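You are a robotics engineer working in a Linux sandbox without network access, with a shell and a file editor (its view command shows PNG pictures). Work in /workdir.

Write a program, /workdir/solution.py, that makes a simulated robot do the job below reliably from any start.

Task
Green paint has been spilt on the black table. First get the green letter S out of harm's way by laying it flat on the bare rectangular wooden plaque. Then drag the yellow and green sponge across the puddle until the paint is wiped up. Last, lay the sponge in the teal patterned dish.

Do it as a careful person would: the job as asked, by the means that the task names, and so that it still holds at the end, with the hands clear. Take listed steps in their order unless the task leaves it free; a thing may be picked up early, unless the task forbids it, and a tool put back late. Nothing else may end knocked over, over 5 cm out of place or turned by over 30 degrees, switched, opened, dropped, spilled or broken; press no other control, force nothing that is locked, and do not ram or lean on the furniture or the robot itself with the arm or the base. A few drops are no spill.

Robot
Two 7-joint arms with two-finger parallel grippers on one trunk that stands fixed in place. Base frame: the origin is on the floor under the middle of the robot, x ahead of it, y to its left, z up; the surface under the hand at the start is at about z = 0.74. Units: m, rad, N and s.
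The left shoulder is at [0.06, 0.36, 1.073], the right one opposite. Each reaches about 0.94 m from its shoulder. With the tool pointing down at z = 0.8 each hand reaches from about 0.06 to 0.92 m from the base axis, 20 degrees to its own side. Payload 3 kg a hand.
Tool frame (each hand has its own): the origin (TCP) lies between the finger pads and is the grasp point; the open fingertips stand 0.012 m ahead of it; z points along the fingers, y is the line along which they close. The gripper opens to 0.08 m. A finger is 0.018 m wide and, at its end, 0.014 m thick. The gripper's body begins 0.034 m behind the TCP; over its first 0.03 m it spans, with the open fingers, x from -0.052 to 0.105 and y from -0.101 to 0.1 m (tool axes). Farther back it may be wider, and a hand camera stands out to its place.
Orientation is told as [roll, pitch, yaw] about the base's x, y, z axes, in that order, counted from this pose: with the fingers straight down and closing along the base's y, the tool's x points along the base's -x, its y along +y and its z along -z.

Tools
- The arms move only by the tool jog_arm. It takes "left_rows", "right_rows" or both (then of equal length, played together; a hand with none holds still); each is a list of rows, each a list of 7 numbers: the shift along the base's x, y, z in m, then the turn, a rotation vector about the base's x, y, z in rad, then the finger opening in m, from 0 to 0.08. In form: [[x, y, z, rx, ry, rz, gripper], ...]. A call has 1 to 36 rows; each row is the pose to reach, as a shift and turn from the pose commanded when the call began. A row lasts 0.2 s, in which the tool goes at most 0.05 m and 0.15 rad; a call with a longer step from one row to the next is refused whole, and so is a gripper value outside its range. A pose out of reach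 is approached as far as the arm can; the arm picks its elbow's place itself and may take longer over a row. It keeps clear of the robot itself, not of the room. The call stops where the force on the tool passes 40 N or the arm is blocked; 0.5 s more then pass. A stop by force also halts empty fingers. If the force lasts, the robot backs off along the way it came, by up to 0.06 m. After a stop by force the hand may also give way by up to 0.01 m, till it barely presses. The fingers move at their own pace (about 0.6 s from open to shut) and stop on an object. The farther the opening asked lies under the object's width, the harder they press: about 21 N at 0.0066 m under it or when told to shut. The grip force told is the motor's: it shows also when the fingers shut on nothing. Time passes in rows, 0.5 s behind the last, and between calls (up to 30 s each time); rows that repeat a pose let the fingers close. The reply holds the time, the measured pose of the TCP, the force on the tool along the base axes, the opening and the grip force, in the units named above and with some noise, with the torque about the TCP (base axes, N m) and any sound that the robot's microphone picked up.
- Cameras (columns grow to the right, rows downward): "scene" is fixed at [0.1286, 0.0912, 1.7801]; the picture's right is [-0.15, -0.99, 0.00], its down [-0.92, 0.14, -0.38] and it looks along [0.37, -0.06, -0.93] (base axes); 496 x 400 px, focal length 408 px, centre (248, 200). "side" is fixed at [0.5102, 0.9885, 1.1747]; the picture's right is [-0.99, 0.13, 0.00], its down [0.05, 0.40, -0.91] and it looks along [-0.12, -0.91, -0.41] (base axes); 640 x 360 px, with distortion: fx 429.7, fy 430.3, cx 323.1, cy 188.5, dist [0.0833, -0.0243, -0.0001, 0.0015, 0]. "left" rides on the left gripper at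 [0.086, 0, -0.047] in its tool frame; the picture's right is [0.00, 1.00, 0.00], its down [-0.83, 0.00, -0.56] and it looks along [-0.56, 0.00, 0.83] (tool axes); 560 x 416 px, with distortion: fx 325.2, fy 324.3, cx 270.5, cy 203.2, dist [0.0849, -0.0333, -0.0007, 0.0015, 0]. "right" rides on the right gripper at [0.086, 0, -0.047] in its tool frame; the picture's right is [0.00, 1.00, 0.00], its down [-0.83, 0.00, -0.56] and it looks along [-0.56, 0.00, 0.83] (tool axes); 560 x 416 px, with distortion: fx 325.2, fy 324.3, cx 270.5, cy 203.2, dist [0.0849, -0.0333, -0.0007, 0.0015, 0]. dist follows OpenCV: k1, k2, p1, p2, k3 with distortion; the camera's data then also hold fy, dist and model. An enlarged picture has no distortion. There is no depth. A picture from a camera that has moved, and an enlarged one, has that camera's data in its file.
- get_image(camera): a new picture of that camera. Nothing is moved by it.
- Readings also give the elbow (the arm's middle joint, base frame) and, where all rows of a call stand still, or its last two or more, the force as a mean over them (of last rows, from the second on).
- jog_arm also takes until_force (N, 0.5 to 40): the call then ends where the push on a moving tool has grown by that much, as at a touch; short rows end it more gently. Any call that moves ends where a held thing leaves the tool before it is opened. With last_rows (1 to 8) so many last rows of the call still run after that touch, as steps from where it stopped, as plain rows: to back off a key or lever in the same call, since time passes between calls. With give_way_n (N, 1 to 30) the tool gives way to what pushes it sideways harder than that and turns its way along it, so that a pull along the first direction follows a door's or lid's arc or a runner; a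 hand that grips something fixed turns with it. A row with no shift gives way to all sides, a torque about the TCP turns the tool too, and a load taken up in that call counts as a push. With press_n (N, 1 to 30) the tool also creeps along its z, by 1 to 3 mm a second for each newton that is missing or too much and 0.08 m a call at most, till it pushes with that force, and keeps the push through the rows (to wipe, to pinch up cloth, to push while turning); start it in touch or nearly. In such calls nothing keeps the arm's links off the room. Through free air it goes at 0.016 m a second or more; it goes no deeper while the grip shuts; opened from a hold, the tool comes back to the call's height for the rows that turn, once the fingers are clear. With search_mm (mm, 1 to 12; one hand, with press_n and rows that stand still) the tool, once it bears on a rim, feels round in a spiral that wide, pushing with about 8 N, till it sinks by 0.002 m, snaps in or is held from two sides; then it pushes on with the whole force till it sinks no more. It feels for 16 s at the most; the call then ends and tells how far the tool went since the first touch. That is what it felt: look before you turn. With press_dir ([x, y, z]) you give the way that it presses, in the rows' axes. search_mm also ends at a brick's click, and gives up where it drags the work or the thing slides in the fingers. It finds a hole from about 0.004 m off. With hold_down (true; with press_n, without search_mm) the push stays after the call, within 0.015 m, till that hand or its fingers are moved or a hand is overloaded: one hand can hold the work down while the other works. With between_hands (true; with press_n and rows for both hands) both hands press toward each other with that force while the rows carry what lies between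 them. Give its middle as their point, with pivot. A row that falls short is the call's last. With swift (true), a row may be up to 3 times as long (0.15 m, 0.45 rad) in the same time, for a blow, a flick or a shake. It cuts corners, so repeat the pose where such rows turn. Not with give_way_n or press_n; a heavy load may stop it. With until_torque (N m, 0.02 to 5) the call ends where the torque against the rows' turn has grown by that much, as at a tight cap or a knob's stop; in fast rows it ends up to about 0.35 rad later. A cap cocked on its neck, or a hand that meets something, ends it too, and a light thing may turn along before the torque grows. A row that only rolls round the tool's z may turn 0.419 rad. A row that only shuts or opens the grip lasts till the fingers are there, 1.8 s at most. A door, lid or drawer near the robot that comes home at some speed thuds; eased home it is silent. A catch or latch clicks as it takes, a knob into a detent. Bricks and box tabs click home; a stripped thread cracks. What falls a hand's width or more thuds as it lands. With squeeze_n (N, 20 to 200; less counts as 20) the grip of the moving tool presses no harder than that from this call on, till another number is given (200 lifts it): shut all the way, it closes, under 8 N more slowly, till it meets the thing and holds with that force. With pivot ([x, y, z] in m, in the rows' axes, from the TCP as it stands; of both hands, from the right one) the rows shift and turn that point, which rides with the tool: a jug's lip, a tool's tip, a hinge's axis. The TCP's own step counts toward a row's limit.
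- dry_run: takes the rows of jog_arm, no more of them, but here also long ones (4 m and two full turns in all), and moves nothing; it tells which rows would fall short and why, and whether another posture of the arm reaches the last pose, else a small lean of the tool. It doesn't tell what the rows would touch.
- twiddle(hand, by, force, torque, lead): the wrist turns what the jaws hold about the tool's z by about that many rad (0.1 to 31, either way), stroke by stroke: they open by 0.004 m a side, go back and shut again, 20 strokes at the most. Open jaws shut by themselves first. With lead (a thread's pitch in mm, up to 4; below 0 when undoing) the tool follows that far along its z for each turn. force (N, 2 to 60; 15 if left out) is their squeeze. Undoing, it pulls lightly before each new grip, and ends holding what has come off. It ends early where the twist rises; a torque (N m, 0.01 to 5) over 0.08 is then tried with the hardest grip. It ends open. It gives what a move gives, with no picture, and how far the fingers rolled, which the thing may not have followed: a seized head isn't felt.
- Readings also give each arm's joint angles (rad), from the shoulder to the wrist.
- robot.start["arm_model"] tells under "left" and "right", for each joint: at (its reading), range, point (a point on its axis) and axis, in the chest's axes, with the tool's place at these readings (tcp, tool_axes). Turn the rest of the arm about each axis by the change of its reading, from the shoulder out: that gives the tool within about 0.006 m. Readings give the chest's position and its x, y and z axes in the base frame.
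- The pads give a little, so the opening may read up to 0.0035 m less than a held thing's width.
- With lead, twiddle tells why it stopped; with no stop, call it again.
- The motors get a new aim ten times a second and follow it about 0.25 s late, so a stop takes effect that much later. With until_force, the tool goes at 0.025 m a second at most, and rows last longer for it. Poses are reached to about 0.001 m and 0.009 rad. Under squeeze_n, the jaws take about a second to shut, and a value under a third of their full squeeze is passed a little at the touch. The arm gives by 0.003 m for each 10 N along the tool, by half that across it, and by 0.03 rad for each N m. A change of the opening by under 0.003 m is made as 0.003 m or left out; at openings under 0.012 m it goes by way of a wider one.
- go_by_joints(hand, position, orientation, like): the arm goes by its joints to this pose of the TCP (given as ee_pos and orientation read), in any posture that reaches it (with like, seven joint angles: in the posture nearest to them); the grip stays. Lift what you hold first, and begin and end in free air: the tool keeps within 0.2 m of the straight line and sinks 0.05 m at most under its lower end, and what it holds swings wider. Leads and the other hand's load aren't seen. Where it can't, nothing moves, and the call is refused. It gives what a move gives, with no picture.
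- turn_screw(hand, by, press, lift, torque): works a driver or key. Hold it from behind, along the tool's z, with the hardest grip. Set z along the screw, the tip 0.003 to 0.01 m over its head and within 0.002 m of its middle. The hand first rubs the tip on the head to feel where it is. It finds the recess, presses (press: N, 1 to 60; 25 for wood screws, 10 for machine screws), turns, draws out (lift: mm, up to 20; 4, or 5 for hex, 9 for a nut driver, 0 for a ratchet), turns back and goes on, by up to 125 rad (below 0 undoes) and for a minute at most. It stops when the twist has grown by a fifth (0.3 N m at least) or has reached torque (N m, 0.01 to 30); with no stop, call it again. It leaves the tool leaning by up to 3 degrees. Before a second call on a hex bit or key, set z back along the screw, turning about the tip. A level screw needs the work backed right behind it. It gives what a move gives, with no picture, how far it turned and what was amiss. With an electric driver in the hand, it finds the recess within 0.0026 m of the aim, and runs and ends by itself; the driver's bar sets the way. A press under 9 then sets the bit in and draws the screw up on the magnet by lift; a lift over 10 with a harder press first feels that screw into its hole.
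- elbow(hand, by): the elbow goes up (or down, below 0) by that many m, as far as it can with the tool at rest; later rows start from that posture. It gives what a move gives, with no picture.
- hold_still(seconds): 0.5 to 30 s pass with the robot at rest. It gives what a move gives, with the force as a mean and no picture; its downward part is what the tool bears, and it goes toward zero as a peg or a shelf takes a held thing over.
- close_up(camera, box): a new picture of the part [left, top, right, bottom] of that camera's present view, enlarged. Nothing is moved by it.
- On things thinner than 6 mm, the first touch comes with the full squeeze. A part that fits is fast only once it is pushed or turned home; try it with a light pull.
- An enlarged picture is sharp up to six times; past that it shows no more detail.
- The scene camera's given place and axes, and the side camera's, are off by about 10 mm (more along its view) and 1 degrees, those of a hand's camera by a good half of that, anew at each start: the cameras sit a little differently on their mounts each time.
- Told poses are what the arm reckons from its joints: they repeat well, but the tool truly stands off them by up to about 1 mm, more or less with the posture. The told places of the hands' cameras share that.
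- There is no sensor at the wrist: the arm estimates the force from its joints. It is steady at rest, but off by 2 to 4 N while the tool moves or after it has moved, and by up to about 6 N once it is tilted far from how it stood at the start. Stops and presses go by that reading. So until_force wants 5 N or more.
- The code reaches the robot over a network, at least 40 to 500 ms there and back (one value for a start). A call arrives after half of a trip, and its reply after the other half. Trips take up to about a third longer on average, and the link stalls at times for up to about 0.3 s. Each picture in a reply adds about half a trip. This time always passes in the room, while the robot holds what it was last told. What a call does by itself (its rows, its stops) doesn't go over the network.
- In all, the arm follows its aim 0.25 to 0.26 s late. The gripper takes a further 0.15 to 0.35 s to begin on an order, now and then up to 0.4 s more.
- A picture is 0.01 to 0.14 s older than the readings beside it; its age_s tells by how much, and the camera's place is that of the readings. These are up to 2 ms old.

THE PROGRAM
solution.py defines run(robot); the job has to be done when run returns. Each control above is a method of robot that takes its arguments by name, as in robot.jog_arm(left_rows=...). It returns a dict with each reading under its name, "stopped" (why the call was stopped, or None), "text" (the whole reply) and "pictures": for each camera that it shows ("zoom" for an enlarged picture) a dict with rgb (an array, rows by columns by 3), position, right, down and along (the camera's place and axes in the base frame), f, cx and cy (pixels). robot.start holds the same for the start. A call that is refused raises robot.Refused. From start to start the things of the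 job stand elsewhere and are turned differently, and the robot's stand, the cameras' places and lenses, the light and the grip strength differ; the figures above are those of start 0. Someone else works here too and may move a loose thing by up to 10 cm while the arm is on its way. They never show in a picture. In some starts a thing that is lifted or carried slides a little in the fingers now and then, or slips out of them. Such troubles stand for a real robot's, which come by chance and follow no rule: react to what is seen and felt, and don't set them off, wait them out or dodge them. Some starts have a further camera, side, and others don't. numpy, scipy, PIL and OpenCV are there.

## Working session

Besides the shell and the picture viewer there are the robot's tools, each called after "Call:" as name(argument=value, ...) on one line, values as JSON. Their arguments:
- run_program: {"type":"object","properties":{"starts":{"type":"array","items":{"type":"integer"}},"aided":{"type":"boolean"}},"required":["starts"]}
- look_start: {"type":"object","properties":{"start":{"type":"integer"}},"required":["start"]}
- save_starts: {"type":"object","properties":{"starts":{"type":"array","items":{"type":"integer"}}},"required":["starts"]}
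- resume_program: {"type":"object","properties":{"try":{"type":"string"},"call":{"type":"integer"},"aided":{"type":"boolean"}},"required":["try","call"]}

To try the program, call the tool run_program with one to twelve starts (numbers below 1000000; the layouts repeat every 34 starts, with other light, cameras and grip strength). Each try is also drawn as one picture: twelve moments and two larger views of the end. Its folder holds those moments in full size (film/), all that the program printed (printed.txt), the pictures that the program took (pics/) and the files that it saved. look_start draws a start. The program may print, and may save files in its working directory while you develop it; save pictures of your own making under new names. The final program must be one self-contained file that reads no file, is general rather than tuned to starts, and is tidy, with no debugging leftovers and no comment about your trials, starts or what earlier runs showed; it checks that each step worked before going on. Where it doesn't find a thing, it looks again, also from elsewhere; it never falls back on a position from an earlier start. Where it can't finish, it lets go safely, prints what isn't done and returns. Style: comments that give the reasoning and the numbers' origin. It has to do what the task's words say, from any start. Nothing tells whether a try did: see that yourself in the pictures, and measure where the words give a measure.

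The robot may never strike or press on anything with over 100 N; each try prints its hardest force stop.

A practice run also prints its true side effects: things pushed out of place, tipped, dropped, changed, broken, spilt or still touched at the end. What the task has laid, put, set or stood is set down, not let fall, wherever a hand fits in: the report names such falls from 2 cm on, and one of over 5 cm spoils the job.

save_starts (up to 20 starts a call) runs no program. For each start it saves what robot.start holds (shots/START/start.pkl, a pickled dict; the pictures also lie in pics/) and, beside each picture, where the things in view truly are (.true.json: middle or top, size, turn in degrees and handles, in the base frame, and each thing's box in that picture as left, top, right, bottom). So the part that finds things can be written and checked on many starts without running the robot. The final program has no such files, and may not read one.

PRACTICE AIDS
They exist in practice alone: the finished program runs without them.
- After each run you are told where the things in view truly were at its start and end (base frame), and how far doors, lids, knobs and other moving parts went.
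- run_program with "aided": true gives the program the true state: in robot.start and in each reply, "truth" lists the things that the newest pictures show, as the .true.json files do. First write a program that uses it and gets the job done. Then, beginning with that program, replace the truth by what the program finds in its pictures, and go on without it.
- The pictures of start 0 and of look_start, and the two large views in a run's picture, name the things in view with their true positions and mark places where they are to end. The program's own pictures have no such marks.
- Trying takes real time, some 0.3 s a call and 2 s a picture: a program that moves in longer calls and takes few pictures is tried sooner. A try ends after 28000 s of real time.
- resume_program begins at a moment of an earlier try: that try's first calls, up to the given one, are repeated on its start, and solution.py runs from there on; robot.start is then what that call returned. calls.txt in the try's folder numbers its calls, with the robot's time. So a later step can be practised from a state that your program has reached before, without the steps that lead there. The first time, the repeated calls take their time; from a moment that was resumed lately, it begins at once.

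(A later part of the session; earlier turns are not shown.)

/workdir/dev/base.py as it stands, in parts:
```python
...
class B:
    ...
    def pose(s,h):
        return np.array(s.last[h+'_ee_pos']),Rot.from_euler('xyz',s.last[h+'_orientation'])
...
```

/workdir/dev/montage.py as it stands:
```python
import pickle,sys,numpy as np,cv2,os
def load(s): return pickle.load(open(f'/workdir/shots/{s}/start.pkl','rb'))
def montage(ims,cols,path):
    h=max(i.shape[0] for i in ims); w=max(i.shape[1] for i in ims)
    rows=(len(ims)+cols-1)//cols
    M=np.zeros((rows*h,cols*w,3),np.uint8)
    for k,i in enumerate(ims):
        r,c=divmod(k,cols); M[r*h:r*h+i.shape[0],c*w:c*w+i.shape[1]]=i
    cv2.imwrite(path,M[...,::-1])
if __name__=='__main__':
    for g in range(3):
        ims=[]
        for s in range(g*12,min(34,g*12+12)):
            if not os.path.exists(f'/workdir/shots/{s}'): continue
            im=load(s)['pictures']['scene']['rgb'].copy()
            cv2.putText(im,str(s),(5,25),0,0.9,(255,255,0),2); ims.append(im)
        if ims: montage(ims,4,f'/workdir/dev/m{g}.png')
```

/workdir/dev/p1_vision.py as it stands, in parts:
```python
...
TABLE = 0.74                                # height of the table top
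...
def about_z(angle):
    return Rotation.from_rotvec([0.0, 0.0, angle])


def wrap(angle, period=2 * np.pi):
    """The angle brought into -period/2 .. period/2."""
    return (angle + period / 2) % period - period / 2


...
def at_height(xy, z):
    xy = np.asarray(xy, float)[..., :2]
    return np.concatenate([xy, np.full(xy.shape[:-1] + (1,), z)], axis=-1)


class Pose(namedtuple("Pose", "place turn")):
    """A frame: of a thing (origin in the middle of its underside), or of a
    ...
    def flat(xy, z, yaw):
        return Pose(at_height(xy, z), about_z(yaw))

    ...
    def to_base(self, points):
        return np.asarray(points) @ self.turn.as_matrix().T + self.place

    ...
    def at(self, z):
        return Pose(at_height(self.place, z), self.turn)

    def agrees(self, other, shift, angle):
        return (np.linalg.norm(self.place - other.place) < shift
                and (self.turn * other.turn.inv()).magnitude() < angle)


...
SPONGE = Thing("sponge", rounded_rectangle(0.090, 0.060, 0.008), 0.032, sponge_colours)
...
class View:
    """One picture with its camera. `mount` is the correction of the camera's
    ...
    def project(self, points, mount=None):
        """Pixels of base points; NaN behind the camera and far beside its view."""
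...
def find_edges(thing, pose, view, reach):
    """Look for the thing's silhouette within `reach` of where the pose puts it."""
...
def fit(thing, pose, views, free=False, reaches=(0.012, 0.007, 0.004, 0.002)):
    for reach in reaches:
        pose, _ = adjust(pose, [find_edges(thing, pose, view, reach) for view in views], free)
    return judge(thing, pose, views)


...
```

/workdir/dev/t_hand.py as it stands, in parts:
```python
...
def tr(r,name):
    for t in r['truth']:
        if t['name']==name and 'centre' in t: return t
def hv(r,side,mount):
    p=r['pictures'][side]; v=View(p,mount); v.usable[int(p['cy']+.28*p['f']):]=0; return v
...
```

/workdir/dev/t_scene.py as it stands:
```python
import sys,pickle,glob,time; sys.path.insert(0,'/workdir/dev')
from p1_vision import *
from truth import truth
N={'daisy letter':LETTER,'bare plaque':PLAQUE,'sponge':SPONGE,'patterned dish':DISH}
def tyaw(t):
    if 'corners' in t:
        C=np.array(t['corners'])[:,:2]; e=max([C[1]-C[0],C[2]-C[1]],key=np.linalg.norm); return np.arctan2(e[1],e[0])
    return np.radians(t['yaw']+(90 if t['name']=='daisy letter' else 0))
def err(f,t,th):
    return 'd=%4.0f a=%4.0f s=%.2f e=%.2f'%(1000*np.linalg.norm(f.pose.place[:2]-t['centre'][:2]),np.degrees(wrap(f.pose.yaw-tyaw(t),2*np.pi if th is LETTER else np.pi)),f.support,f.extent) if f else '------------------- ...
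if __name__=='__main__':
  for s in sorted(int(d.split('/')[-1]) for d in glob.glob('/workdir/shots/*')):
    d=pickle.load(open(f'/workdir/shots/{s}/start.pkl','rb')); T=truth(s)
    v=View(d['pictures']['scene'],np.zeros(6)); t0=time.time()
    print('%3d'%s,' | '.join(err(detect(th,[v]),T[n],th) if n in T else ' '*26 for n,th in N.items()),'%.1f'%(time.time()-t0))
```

```bash
cd /workdir && grep -n "right\|CHANGE sponge" runs/006_start6/printed.txt | cut -c1-260 | sed -n 1,50p; cat > dev/t_ov.py <<'EOF'
import sys; sys.path.insert(0,'/workdir/dev')
from t_hand import *
from montage import montage
def overlay(v,thing,pose,z=2):
    im=cv2.resize(v.picture['rgb'],None,fx=z,fy=z,interpolation=cv2.INTER_CUBIC)
    for h,c in ((thing.height,(255,0,0)),(0,(0,0,255))):
        p=v.project(pose.to_base(at_height(thing.outline,h)))
        if np.isfinite(p).all(): cv2.polylines(im,[np.round(((p+.5)*z-.5)*16).astype(np.int32)],True,c,1,cv2.LINE_AA,4)
    e=find_edges(thing,pose,v,.004)
    for p in e.pixels: cv2.circle(im,tuple(np.round((p+.5)*z-.5).astype(int)),1,(255,0,255),-1)
    return im
if __name__=='__main__':
  ims=[]
  for s in (1,3):
    L=pickle.load(open(f'/workdir/runs/006_start{s}/log.pkl','rb'))
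    R=[r for r in L if 'right' in r['pictures']]
    for r in R[:3]:
        v=hv(r,'right',np.zeros(6)); t=tr(r,'sponge'); f=fit(SPONGE,Pose.flat(t['centre'],TABLE,tyaw(t)),[v])
        ims.append(overlay(v,SPONGE,f.pose)[:760,260:860])
  montage(ims,3,'/workdir/dev/a.png')
EOF
python dev/t_ov.py
```

```text
2: 6.0 right [ 0.45 -0.6   1.05] [0.4507, -0.5996, 1.0503] [0.0, 0.0, -0.002] F [0.1, 1.1, 1.2] [-0.14, -0.05, -0.05] 0.08 0.0 None
23: 44.9 right [ 0.489 -0.134  0.93 ] [0.4893, -0.1351, 0.93] [0.002, 0.0, 1.052] F [2.1, 0.8, 0.7] [-0.06, 0.29, -0.05] 0.08 0.1 None
24: 48.7 right [ 0.489 -0.134  0.87 ] [0.4892, -0.1338, 0.8706] [-0.002, 0.003, -0.147] F [0.4, -0.3, 0.9] [0.0, -0.04, -0.01] 0.08 0.0 None
25: 50.0 right [ 0.489 -0.134  0.8  ] [0.4886, -0.1336, 0.8003] [-0.002, 0.003, -0.145] F [0.3, 0.1, 3.2] [-0.1, 0.0, -0.18] 0.08 0.1 None
26: 51.1 right [ 0.489 -0.134  0.8  ] [0.4889, -0.1339, 0.8001] [-0.002, 0.003, -0.147] F [1.1, -0.8, 3.3] [-0.05, 0.1, -0.2] 0.08 0.1 None
27: 53.4 right [ 0.489 -0.134  0.762] [0.4892, -0.1341, 0.762] [-0.002, 0.003, -0.147] F [0.4, 0.7, 5.0] [0.03, 0.14, -0.05] 0.08 0.0 None
28:shut 54.8 right [ 0.489 -0.134  0.762] [0.4894, -0.1341, 0.7625] [-0.002, 0.001, -0.147] F [0.5, 0.8, 5.4] [0.03, 0.17, -0.06] 0.0384 7.8 stopped in row 1 (right hand): the held thing left the tool; the commanded pose is now the measured one
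29:lift 56.7 right [ 0.489 -0.134  0.79 ] [0.4889, -0.1338, 0.7897] [-0.002, 0.003, -0.147] F [0.1, 2.6, 0.2] [0.02, 0.07, -0.12] 0.04 6.7 None
30:   CHANGE sponge [0.489, -0.134, 0.757] None -> [0.489, -0.134, 0.783] None None
31: 60.4 right [0.493 0.011 0.79 ] [0.4931, 0.0111, 0.7897] [0.003, -0.003, 1.566] F [1.8, 0.9, 3.0] [0.04, 0.15, -0.06] 0.04 7.4 None
32:touch 63.2 right [0.493 0.011 0.75 ] [0.4935, 0.011, 0.7608] [0.003, 0.002, 1.571] F [0.7, 1.6, 4.1] [-0.12, 0.12, 0.01] 0.04 7.5 stopped in row 11 (right hand): the force on the tool changed by as much as was asked; the commanded pose now lies on the row's
33:wipe 68.9 right [0.6435 0.011  0.7608] [0.6425, 0.0111, 0.7591] [0.0, 0.002, 1.57] F [-1.5, 1.6, 7.3] [-0.29, 0.21, 0.0] 0.04 7.6 None
34: 70.2 right [0.6425 0.0111 0.79  ] [0.6424, 0.0109, 0.7889] [-0.002, 0.004, 1.57] F [0.0, 1.0, 0.2] [-0.14, 0.0, -0.14] 0.04 7.8 None
35: 72.2 right [ 0.493 -0.054  0.79 ] [0.4929, -0.0544, 0.7886] [0.0, -0.001, 1.571] F [0.0, 1.9, -0.4] [-0.06, 0.09, -0.17] 0.04 7.6 None
36:touch 74.9 right [ 0.493 -0.054  0.75 ] [0.4933, -0.0535, 0.7604] [0.0, -0.001, 1.573] F [1.6, 0.7, 3.7] [-0.01, 0.0, -0.08] 0.04 7.6 stopped in row 10 (right hand): the force on the tool changed by as much as was asked; the commanded pose now lies on the r
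37:wipe 80.5 right [ 0.6433 -0.0535  0.7604] [0.6425, -0.0537, 0.7592] [0.002, -0.001, 1.571] F [-1.8, 2.5, 7.7] [-0.36, 0.29, -0.07] 0.04 7.6 None
38: 81.8 right [ 0.6425 -0.0537  0.79  ] [0.6435, -0.0544, 0.7886] [0.0, -0.001, 1.571] F [0.7, 1.6, 1.9] [-0.06, 0.0, -0.17] 0.04 7.5 None
39: 83.1 right [0.643 0.011 0.79 ] [0.6436, 0.0105, 0.7884] [-0.007, 0.0, 1.573] F [0.2, 0.0, 1.9] [0.03, -0.06, -0.06] 0.04 7.8 None
40:touch 85.8 right [0.643 0.011 0.75 ] [0.6444, 0.0109, 0.7605] [-0.007, -0.002, 1.573] F [1.4, 1.7, 3.5] [-0.15, 0.03, -0.05] 0.04 7.7 stopped in row 10 (right hand): the force on the tool changed by as much as was asked; the commanded pose now lies on the r
41:wipe 90.8 right [0.5144 0.0109 0.7605] [0.5151, 0.011, 0.759] [0.0, 0.002, 1.569] F [1.8, -0.1, 5.4] [0.16, -0.06, -0.15] 0.04 7.9 None
42: 92.1 right [0.5151 0.011  0.79  ] [0.5137, 0.0107, 0.7877] [0.005, 0.003, 1.569] F [-1.2, 0.2, 1.2] [0.04, -0.13, -0.18] 0.04 7.1 None
43: 93.8 right [ 0.643 -0.054  0.79 ] [0.642, -0.0544, 0.7873] [0.005, 0.002, 1.569] F [1.1, 1.2, 0.7] [-0.05, 0.18, -0.05] 0.04 7.9 None
44:touch 96.4 right [ 0.643 -0.054  0.75 ] [0.6425, -0.054, 0.7611] [0.004, 0.003, 1.569] F [1.0, 1.5, 3.1] [-0.22, 0.15, 0.12] 0.04 7.6 stopped in row 10 (right hand): the force on the tool changed by as much as was asked; the commanded pose now lies on the r
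45:wipe 101.5 right [ 0.5125 -0.054   0.7611] [0.5132, -0.0546, 0.7588] [-0.005, -0.007, 1.569] F [3.4, 0.5, 5.7] [0.06, -0.01, -0.02] 0.04 7.2 None
46: 102.7 right [ 0.5132 -0.0546  0.79  ] [0.5116, -0.0543, 0.7882] [0.002, 0.004, 1.567] F [1.3, 0.0, 0.4] [0.06, 0.29, -0.24] 0.04 7.6 None
47: 106.1 right [ 0.633 -0.024  0.92 ] [0.6314, -0.0235, 0.9184] [0.005, 0.005, 0.007] F [0.1, 0.8, 0.8] [0.03, 0.1, 0.0] 0.04 7.1 None
48:   CHANGE sponge [0.489, -0.134, 0.783] None -> [0.631, -0.023, 0.911] None None
50: 109.6 right [ 0.548 -0.353  0.95 ] [0.5464, -0.3529, 0.9482] [0.0, 0.006, 1.361] F [0.7, 3.2, 1.2] [-0.32, 0.18, -0.13] 0.04 7.6 None
51:   CHANGE sponge [0.631, -0.023, 0.911] None -> [0.546, -0.352, 0.941] None None
52: 111.3 right [ 0.548 -0.353  0.85 ] [0.5464, -0.3526, 0.8485] [-0.002, 0.006, 1.361] F [-0.6, 1.1, 2.9] [-0.08, 0.05, -0.17] 0.04 7.1 None
53:   CHANGE sponge [0.546, -0.352, 0.941] None -> [0.546, -0.352, 0.841] None None
54: 112.7 right [ 0.548 -0.353  0.8  ] [0.5466, -0.3526, 0.7986] [-0.002, 0.006, 1.361] F [1.1, 3.2, 3.7] [-0.27, 0.07, -0.04] 0.04 7.1 None
55:   CHANGE sponge [0.546, -0.352, 0.841] None -> [0.546, -0.352, 0.791] None None
56:set 116.4 right [ 0.548 -0.353  0.755] [0.5473, -0.3527, 0.7648] [0.0, 0.006, 1.361] F [0.6, 0.5, 4.4] [0.01, 0.08, -0.06] 0.04 7.4 stopped in row 14 (right hand): the force on the tool changed by as much as was asked; the commanded pose now lies on the row
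57:open 118.1 right [ 0.5473 -0.3527  0.7648] [0.5468, -0.3528, 0.7648] [-0.002, -0.004, 1.361] F [-1.4, 0.5, 3.3] [-0.03, -0.14, 0.03] 0.065 0.1 None
58: 120.8 right [ 0.548 -0.353  0.95 ] [0.547, -0.3533, 0.9488] [0.002, -0.004, 1.361] F [0.9, 2.1, -2.9] [-0.18, 0.15, -0.17] 0.0646 0.0 None
59:   CHANGE sponge [0.546, -0.352, 0.791] None -> [0.547, -0.353, 0.945] None None
61: 123.9 right [ 0.45 -0.6   1.05] [0.4493, -0.6011, 1.0498] [0.005, 0.002, 0.003] F [1.6, 2.8, 0.2] [-0.25, 0.23, -0.1] 0.0646 0.0 None
62:   CHANGE sponge [0.547, -0.353, 0.945] None -> [0.45, -0.601, 1.045] None None
```

View /workdir/dev/a.png

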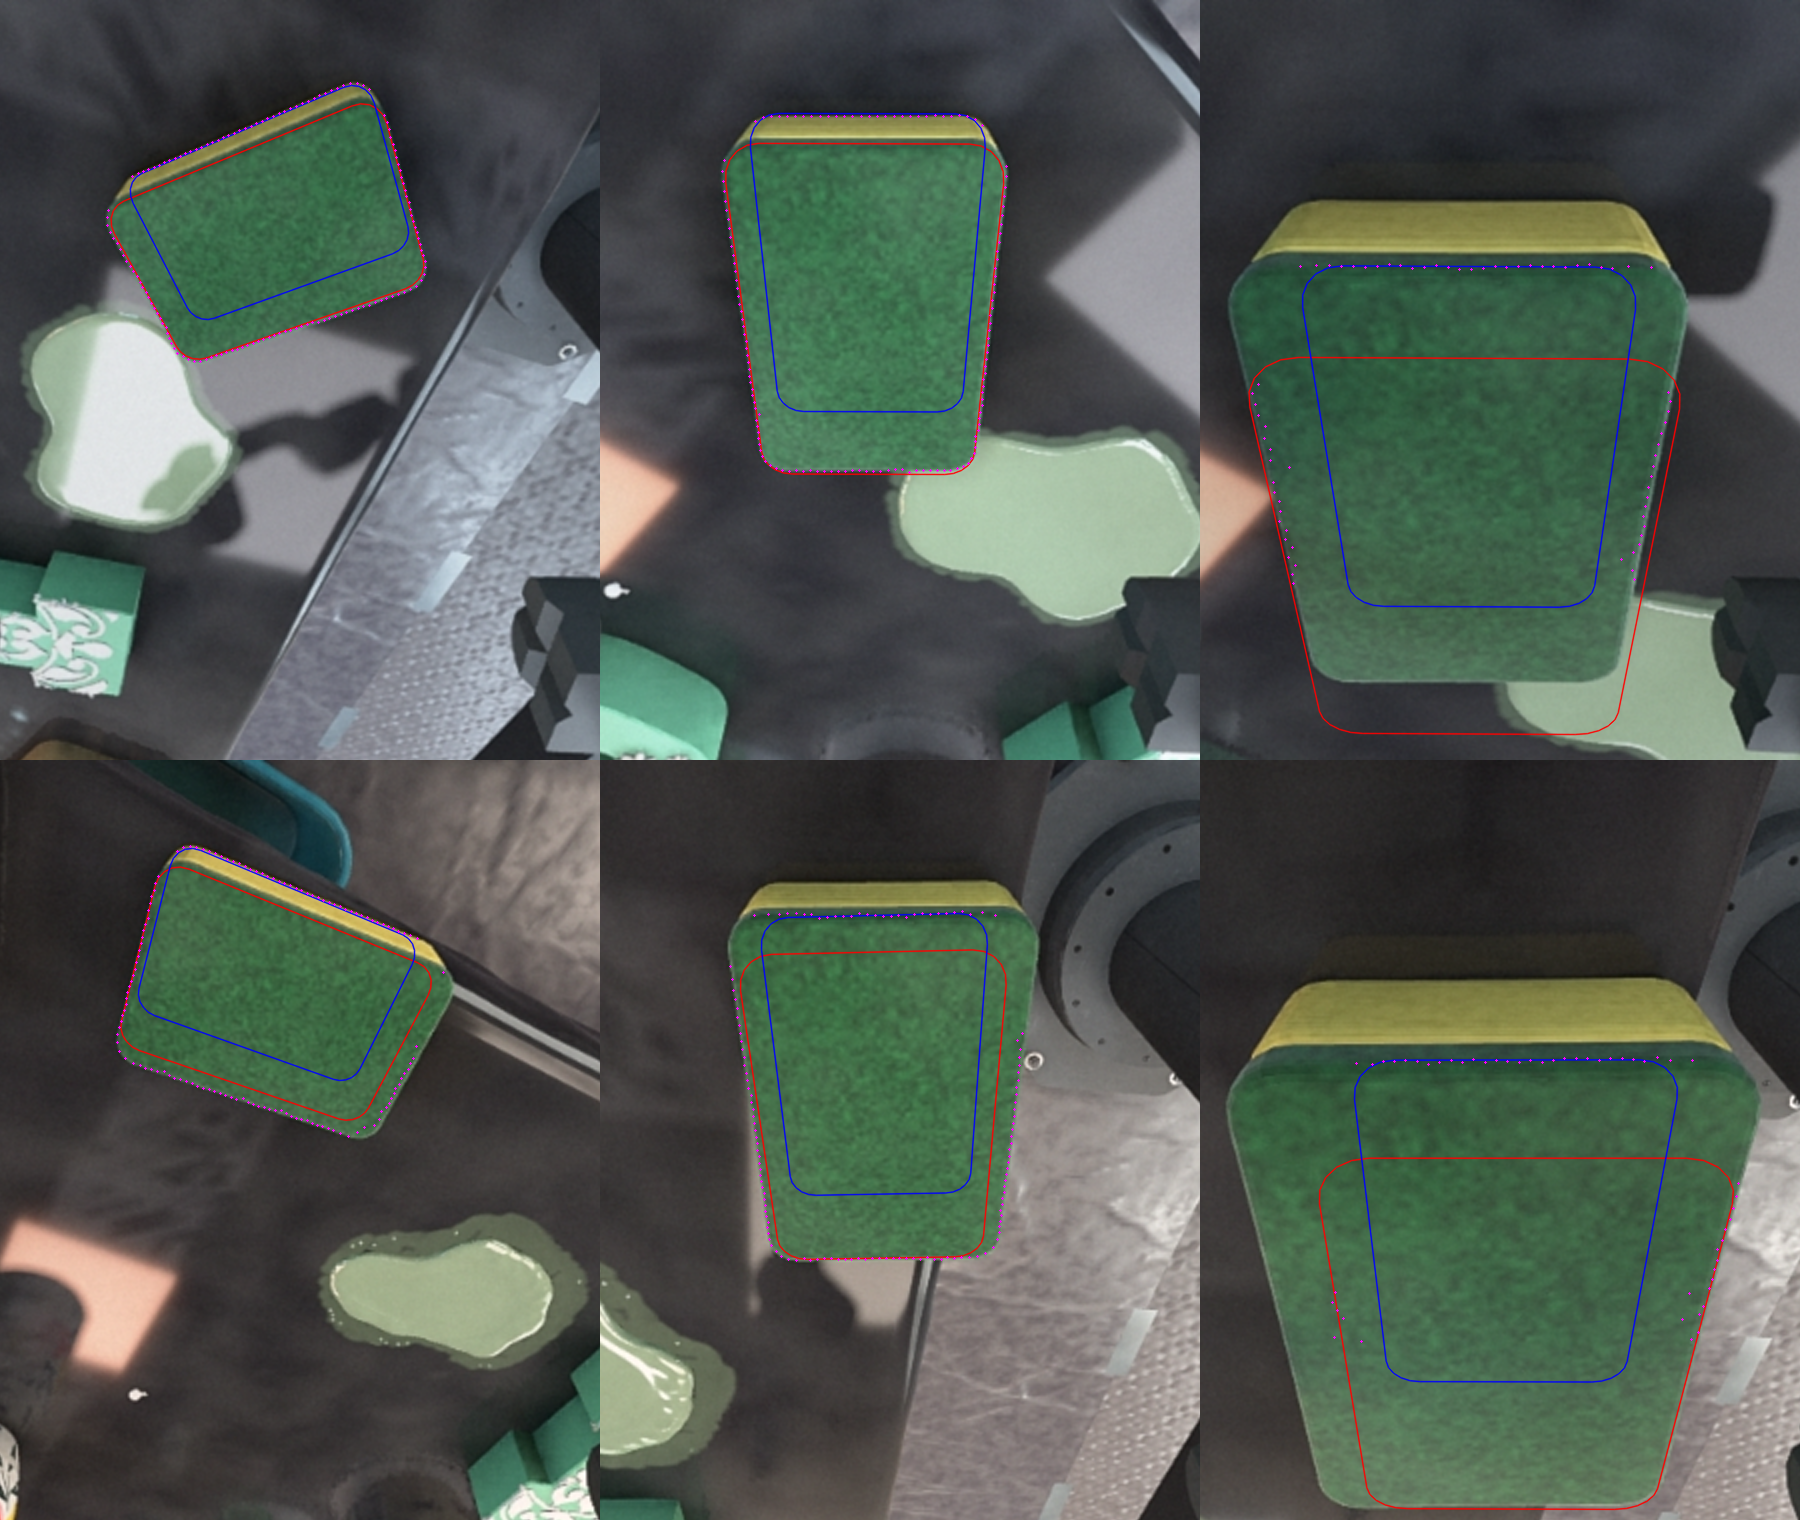

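```bash
cd /workdir && python - <<'EOF'
import pickle,numpy as np
d=pickle.load(open('shots/0/start.pkl','rb'))
for s in ('left','right'):
    m=d['arm_model'][s]
    print(s,[ (j['at'],j['range']) for j in m['joints']] if 'joints' in m else m)
print(d.keys())
EOF
cat runs/006_start3/pics/038_right.json; ls runs/006_start3/pics | head -8; sed -n 1,12p runs/006_start3/calls.txt | cut -c1-200
```

```text
left {'at': [0.02007, 0.00977, 0.00681, 2.3171, -0.0007, 0.81472, 0.02723], 'range': [[-2.86234, 2.86234], [-1.72788, 1.72788], [-2.86234, 2.86234], [0.10472, 3.03687], [-2.86234, 2.86234], [-0.57596, 3.12414], [-3.64774, 2.07694]], 'point': [[0.06, 0.36, 0.0], [0.06, 0.36, 0.0], [0.0631, 0.3599, 0.316], [0.1455, 0.3577, 0.3152], [0.4814, 0.3486, 0.1118], [0.4814, 0.3486, 0.1118], [0.5694, 0.3463, 0.0048]], 'axis': [[0.0, 0.0, -1.0], [0.0201, 0.9998, 0.0], [-0.0097, 0.0002, -1.0], [0.027, 0.9996, -0.0001], [-0.7273, 0.0197, 0.686], [0.0275, 0.9996, 0.0005], [-0.0001, -0.0004, 1.0]], 'slides': [False, False, False, False, False, False, False], 'tcp': [0.5694, 0.3463, -0.0952], 'tool_axes': [[-1.0, 0.0003, -0.0001], [0.0003, 1.0, 0.0004], [0.0001, 0.0004, -1.0]]}
right {'at': [0.20316, 0.38834, 0.08133, 1.85075, -0.03962, 0.90373, 0.30159], 'range': [[-2.86234, 2.86234], [-1.72788, 1.72788], [-2.86234, 2.86234], [0.10472, 3.03687], [-2.86234, 2.86234], [-0.57596, 3.12414], [-3.64774, 2.07694]], 'point': [[0.06, -0.36, 0.0], [0.06, -0.36, 0.0], [0.1772, -0.3359, 0.2925], [0.2504, -0.3139, 0.2613], [0.588, -0.2118, 0.0886], [0.588, -0.2118, 0.0886], [0.6721, -0.1856, -0.0184]], 'axis': [[0.0, 0.0, 1.0], [-0.2018, 0.9794, 0.0], [0.3709, 0.0764, 0.9255], [-0.2748, 0.961, 0.0308], [0.75, 0.2343, -0.6185], [-0.2984, 0.9544, -0.0003], [0.0003, -0.0002, -1.0]], 'slides': [False, False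, False, False, False, False, False], 'tcp': [0.6721, -0.1856, -0.1184], 'tool_axes': [[-1.0, -0.0014, -0.0003], [-0.0014, 1.0, -0.0002], [0.0003, -0.0002, -1.0]]}
dict_keys(['stopped', 'text', 't', 'left_ee_pos', 'left_orientation', 'left_wrist_force', 'left_ft_torque', 'left_gripper_width', 'left_gripper_force', 'left_joint angles', 'left_elbow', 'right_ee_pos', 'right_orientation', 'right_wrist_force', 'right_ft_torque', 'right_gripper_width', 'right_gripper_force', 'right_joint angles', 'right_elbow', 'chest position', 'chest axes', 'pictures', 'arm_model'])
{"position": [0.2969, -0.1576, 0.9777], "right": [-0.4695, 0.883, -0.0012], "down": [0.7299, 0.3888, 0.5623], "along": [0.4969, 0.2631, -0.827], "f": 325.2, "cx": 270.5, "cy": 203.2, "fy": 324.3, "dist": [0.0849, -0.0333, -0.0007, 0.0015, 0], "model": "radial", "age_s": 0.038}000_left.json
000_left.png
000_right.json
000_right.png
000_scene.json
000_scene.png
000_side.json
000_side.png
1 2.8 s jog_arm
2 6.8 s jog_arm
3 7.2 s get_image
4 11.6 s jog_arm
5 12.1 s get_image
6 14.8 s jog_arm
7 15.2 s get_image
8 17.8 s jog_arm
9 18.4 s get_image
10 19.9 s jog_arm
11 20.3 s get_image
12 22.1 s jog_arm
```

```bash
cd /workdir && cat > dev/p3_hand.py <<'EOF'


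# ------------------------------------------------------------------- hands

class Setback(Exception):
    """Something did not go as planned; the step is looked at anew and retried."""


TRAVEL = TABLE + 0.23   # TCP height at which an empty hand clears the crate (0.18 high)


class Hand:
    """One arm with its gripper and camera."""

    def __init__(self, robot, side):
        self.robot, self.side = robot, side
        self.sign = 1 if side == "left" else -1
        self.shoulder = np.array(robot.start["arm_model"][side]["point"][0][:2])
        self.reading = robot.start
        self.aim = self.pose        # the commanded pose, which rows are counted from
        self.opening = self.width   # the commanded opening
        self.mount = np.zeros(6)
        self.calibrated = False
        self.load = None            # the thing in the fingers,
        self.grip = None            # and the hand's pose in that thing's frame

    @property
    def pose(self):
        return Pose(np.array(self.reading[self.side + "_ee_pos"], float),
                    Rotation.from_euler("xyz", self.reading[self.side + "_orientation"]))

    @property
    def width(self):
        return self.reading[self.side + "_gripper_width"]

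    @property
    def holding(self):
        """The grip force also shows when the fingers are shut on nothing."""
        return self.reading[self.side + "_gripper_force"] > 3 and self.width > 0.012

    def bearing(self, place):
        x, y = place[:2] - self.shoulder
        return np.arctan2(y, x)

    def twist(self, pose):
        """The last joint's angle from the middle of its range (2.86 each way),
        which lies at a yaw 45 degrees inward of the arm's bearing."""
        return wrap(pose.yaw - self.bearing(pose.place) + self.sign * np.pi / 4)

    def line(self, start, goal, step):
        """Poses along a straight move that turns the way the wrist is free to."""
        yaws = [self.bearing(p.place) - self.sign * np.pi / 4 + self.twist(p) for p in (start, goal)]
        leans = [(about_z(-p.yaw) * p.turn).as_rotvec() for p in (start, goal)]
        turn = abs(yaws[1] - yaws[0]) + np.linalg.norm(leans[1] - leans[0])
        # At 0.085 rad a row, the 36 rows of a call stay under half a turn.
        count = int(max(np.linalg.norm(goal.place - start.place) / step, turn / 0.085)) + 1
        return [Pose(start.place + s * (goal.place - start.place),
                     about_z(yaws[0] + s * (yaws[1] - yaws[0]))
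                     * Rotation.from_rotvec(leans[0] + s * (leans[1] - leans[0])))
                for s in np.arange(1, count + 1) / count]

    def follow(self, poses, **options):
        """Go through the poses. Returns why the robot stopped short, or None."""
        for first in range(0, len(poses), 36):
            part = poses[first:first + 36]
            rows = [np.r_[p.place - self.aim.place, (p.turn * self.aim.turn.inv()).as_rotvec(), self.opening].tolist()
                    for p in part]
            self.reading = self.robot.jog_arm(**{self.side + "_rows": rows}, **options)
            # After a stop or a press the commanded pose isn't known, and the
            # measured one stands in for it. The next free move sets that right.
            stopped = self.reading["stopped"]
            exact = not stopped and self.pose.agrees(part[-1], 0.0016, 0.015)
            self.aim = part[-1] if exact else self.pose
            if self.load and not self.holding:
                name, self.load = self.load.name, None
                raise Setback(f"the {name} slipped out of the fingers")
            if stopped:
                return stopped
        return None

    def move(self, *goals, step=0.04, **options):
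        """Go through free air to each of the goals in turn."""
        starts = (self.aim,) + goals
        poses = [p for start, goal in zip(starts, goals) for p in self.line(start, goal, step)]
        stopped = self.follow(poses, **options)
        if stopped or not self.pose.agrees(goals[-1], 0.012, 0.06):
            raise Setback(f"the {self.side} hand fell short of its goal: {stopped or 'out of reach'}")

    def travel(self, goal):
        """Take the empty hand to the goal over the top of everything."""
        height = max(TRAVEL, goal.place[2])
        self.move(self.aim.at(max(TRAVEL, self.aim.place[2])), goal.at(height), goal)

    def park(self):
        """Off to its own side, where the arm is out of the scene camera's way."""
        self.travel(Pose.flat([0.45, 0.6 * self.sign], TABLE + 0.31, 0.0))

    def set_fingers(self, opening):
        self.opening = float(opening)
        for _ in range(2):   # closing on a soft thing can end the call early
            if not self.follow([self.aim] * 3):
                break

    def feel(self, goal, force=6):
        """Go slowly toward the goal. Returns how far short of it a touch ended that."""
        self.follow(self.line(self.aim, goal, 0.003), until_force=force)
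        return np.linalg.norm(self.pose.place - goal.place)

    def look(self):
        picture = self.robot.get_image(camera=self.side)["pictures"][self.side]
        view = View(picture, self.mount)
        # The fingertips come up to 0.33 of the focal length under the centre.
        view.usable[int(picture["cy"] + 0.28 * picture["f"]):] = 0
        return view
EOF
cat > dev/gather.py <<'EOF'


def vantage(place, height, yaw):
    back = 0.55 * (height + 0.047 - 0.76) - 0.086
    return Pose.flat(np.asarray(place[:2]) - back * np.array([np.cos(yaw), np.sin(yaw)]), height, yaw)

def run(robot):
    import pickle
    log=[]; T={}
    L,R=Hand(robot,'left'),Hand(robot,'right')
    def see(c,tag):
        r=robot.get_image(camera=c); r['tag']=tag; log.append(r)
        for t in r['truth']:
            if 'centre' in t and 'crumb' not in t['name']: T[t['name']]=t
    L.park(); R.park(); see('scene','scene')
    def three(h,name,hs):
        for z,turn in zip(hs,(.9,0,-.9)):
            p=np.array(T[name]['centre']); h.travel(vantage(p,z,h.bearing(p)-h.sign*.5+h.sign*turn)); see(h.side,name)
    three(L,'daisy letter',(1.0,.95,.90))
    p=np.array(T['stencilled serif letter']['centre'])+[-.045,-.125,0]
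    for turn in (-1.4,-.7,0.):
        L.travel(vantage(p,1.02,turn)); see('left','pudyaw')
    v=vantage(p,1.04,-.7)
    for d in ([0,0,0],[-.06,.04,0],[-.04,-.06,0]):
        L.travel(Pose(v.to_base(d),v.turn)); see('left','pudL')
    L.park()
    three(R,'patterned dish',(1.12,1.06,1.02))
    p=np.array(T['patterned dish']['centre']); v=vantage(p,1.17,R.bearing(p))
    for d in ([0.08,0,0],[0.02,.05,0],[.02,-.05,0]):
        R.travel(Pose(v.to_base(d),v.turn)); see('right','dishL')
    three(R,'sponge',(1.0,.95,.90))
    for z in (.826,.80):
        C=np.array(T['sponge']['corners'])[:,:2]; e=max([C[1]-C[0],C[2]-C[1]],key=np.linalg.norm)
        g=Pose.flat(C.mean(0),z,(np.arctan2(e[1],e[0])+np.pi/4)%np.pi-np.pi/4)
        (R.travel if z>.81 else R.move)(g); see('right','hover')
    pickle.dump(log,open('log.pkl','wb'))
EOF
cat dev/p1_vision.py dev/p3_hand.py dev/gather.py > solution.py
```

```text
(no output)
```

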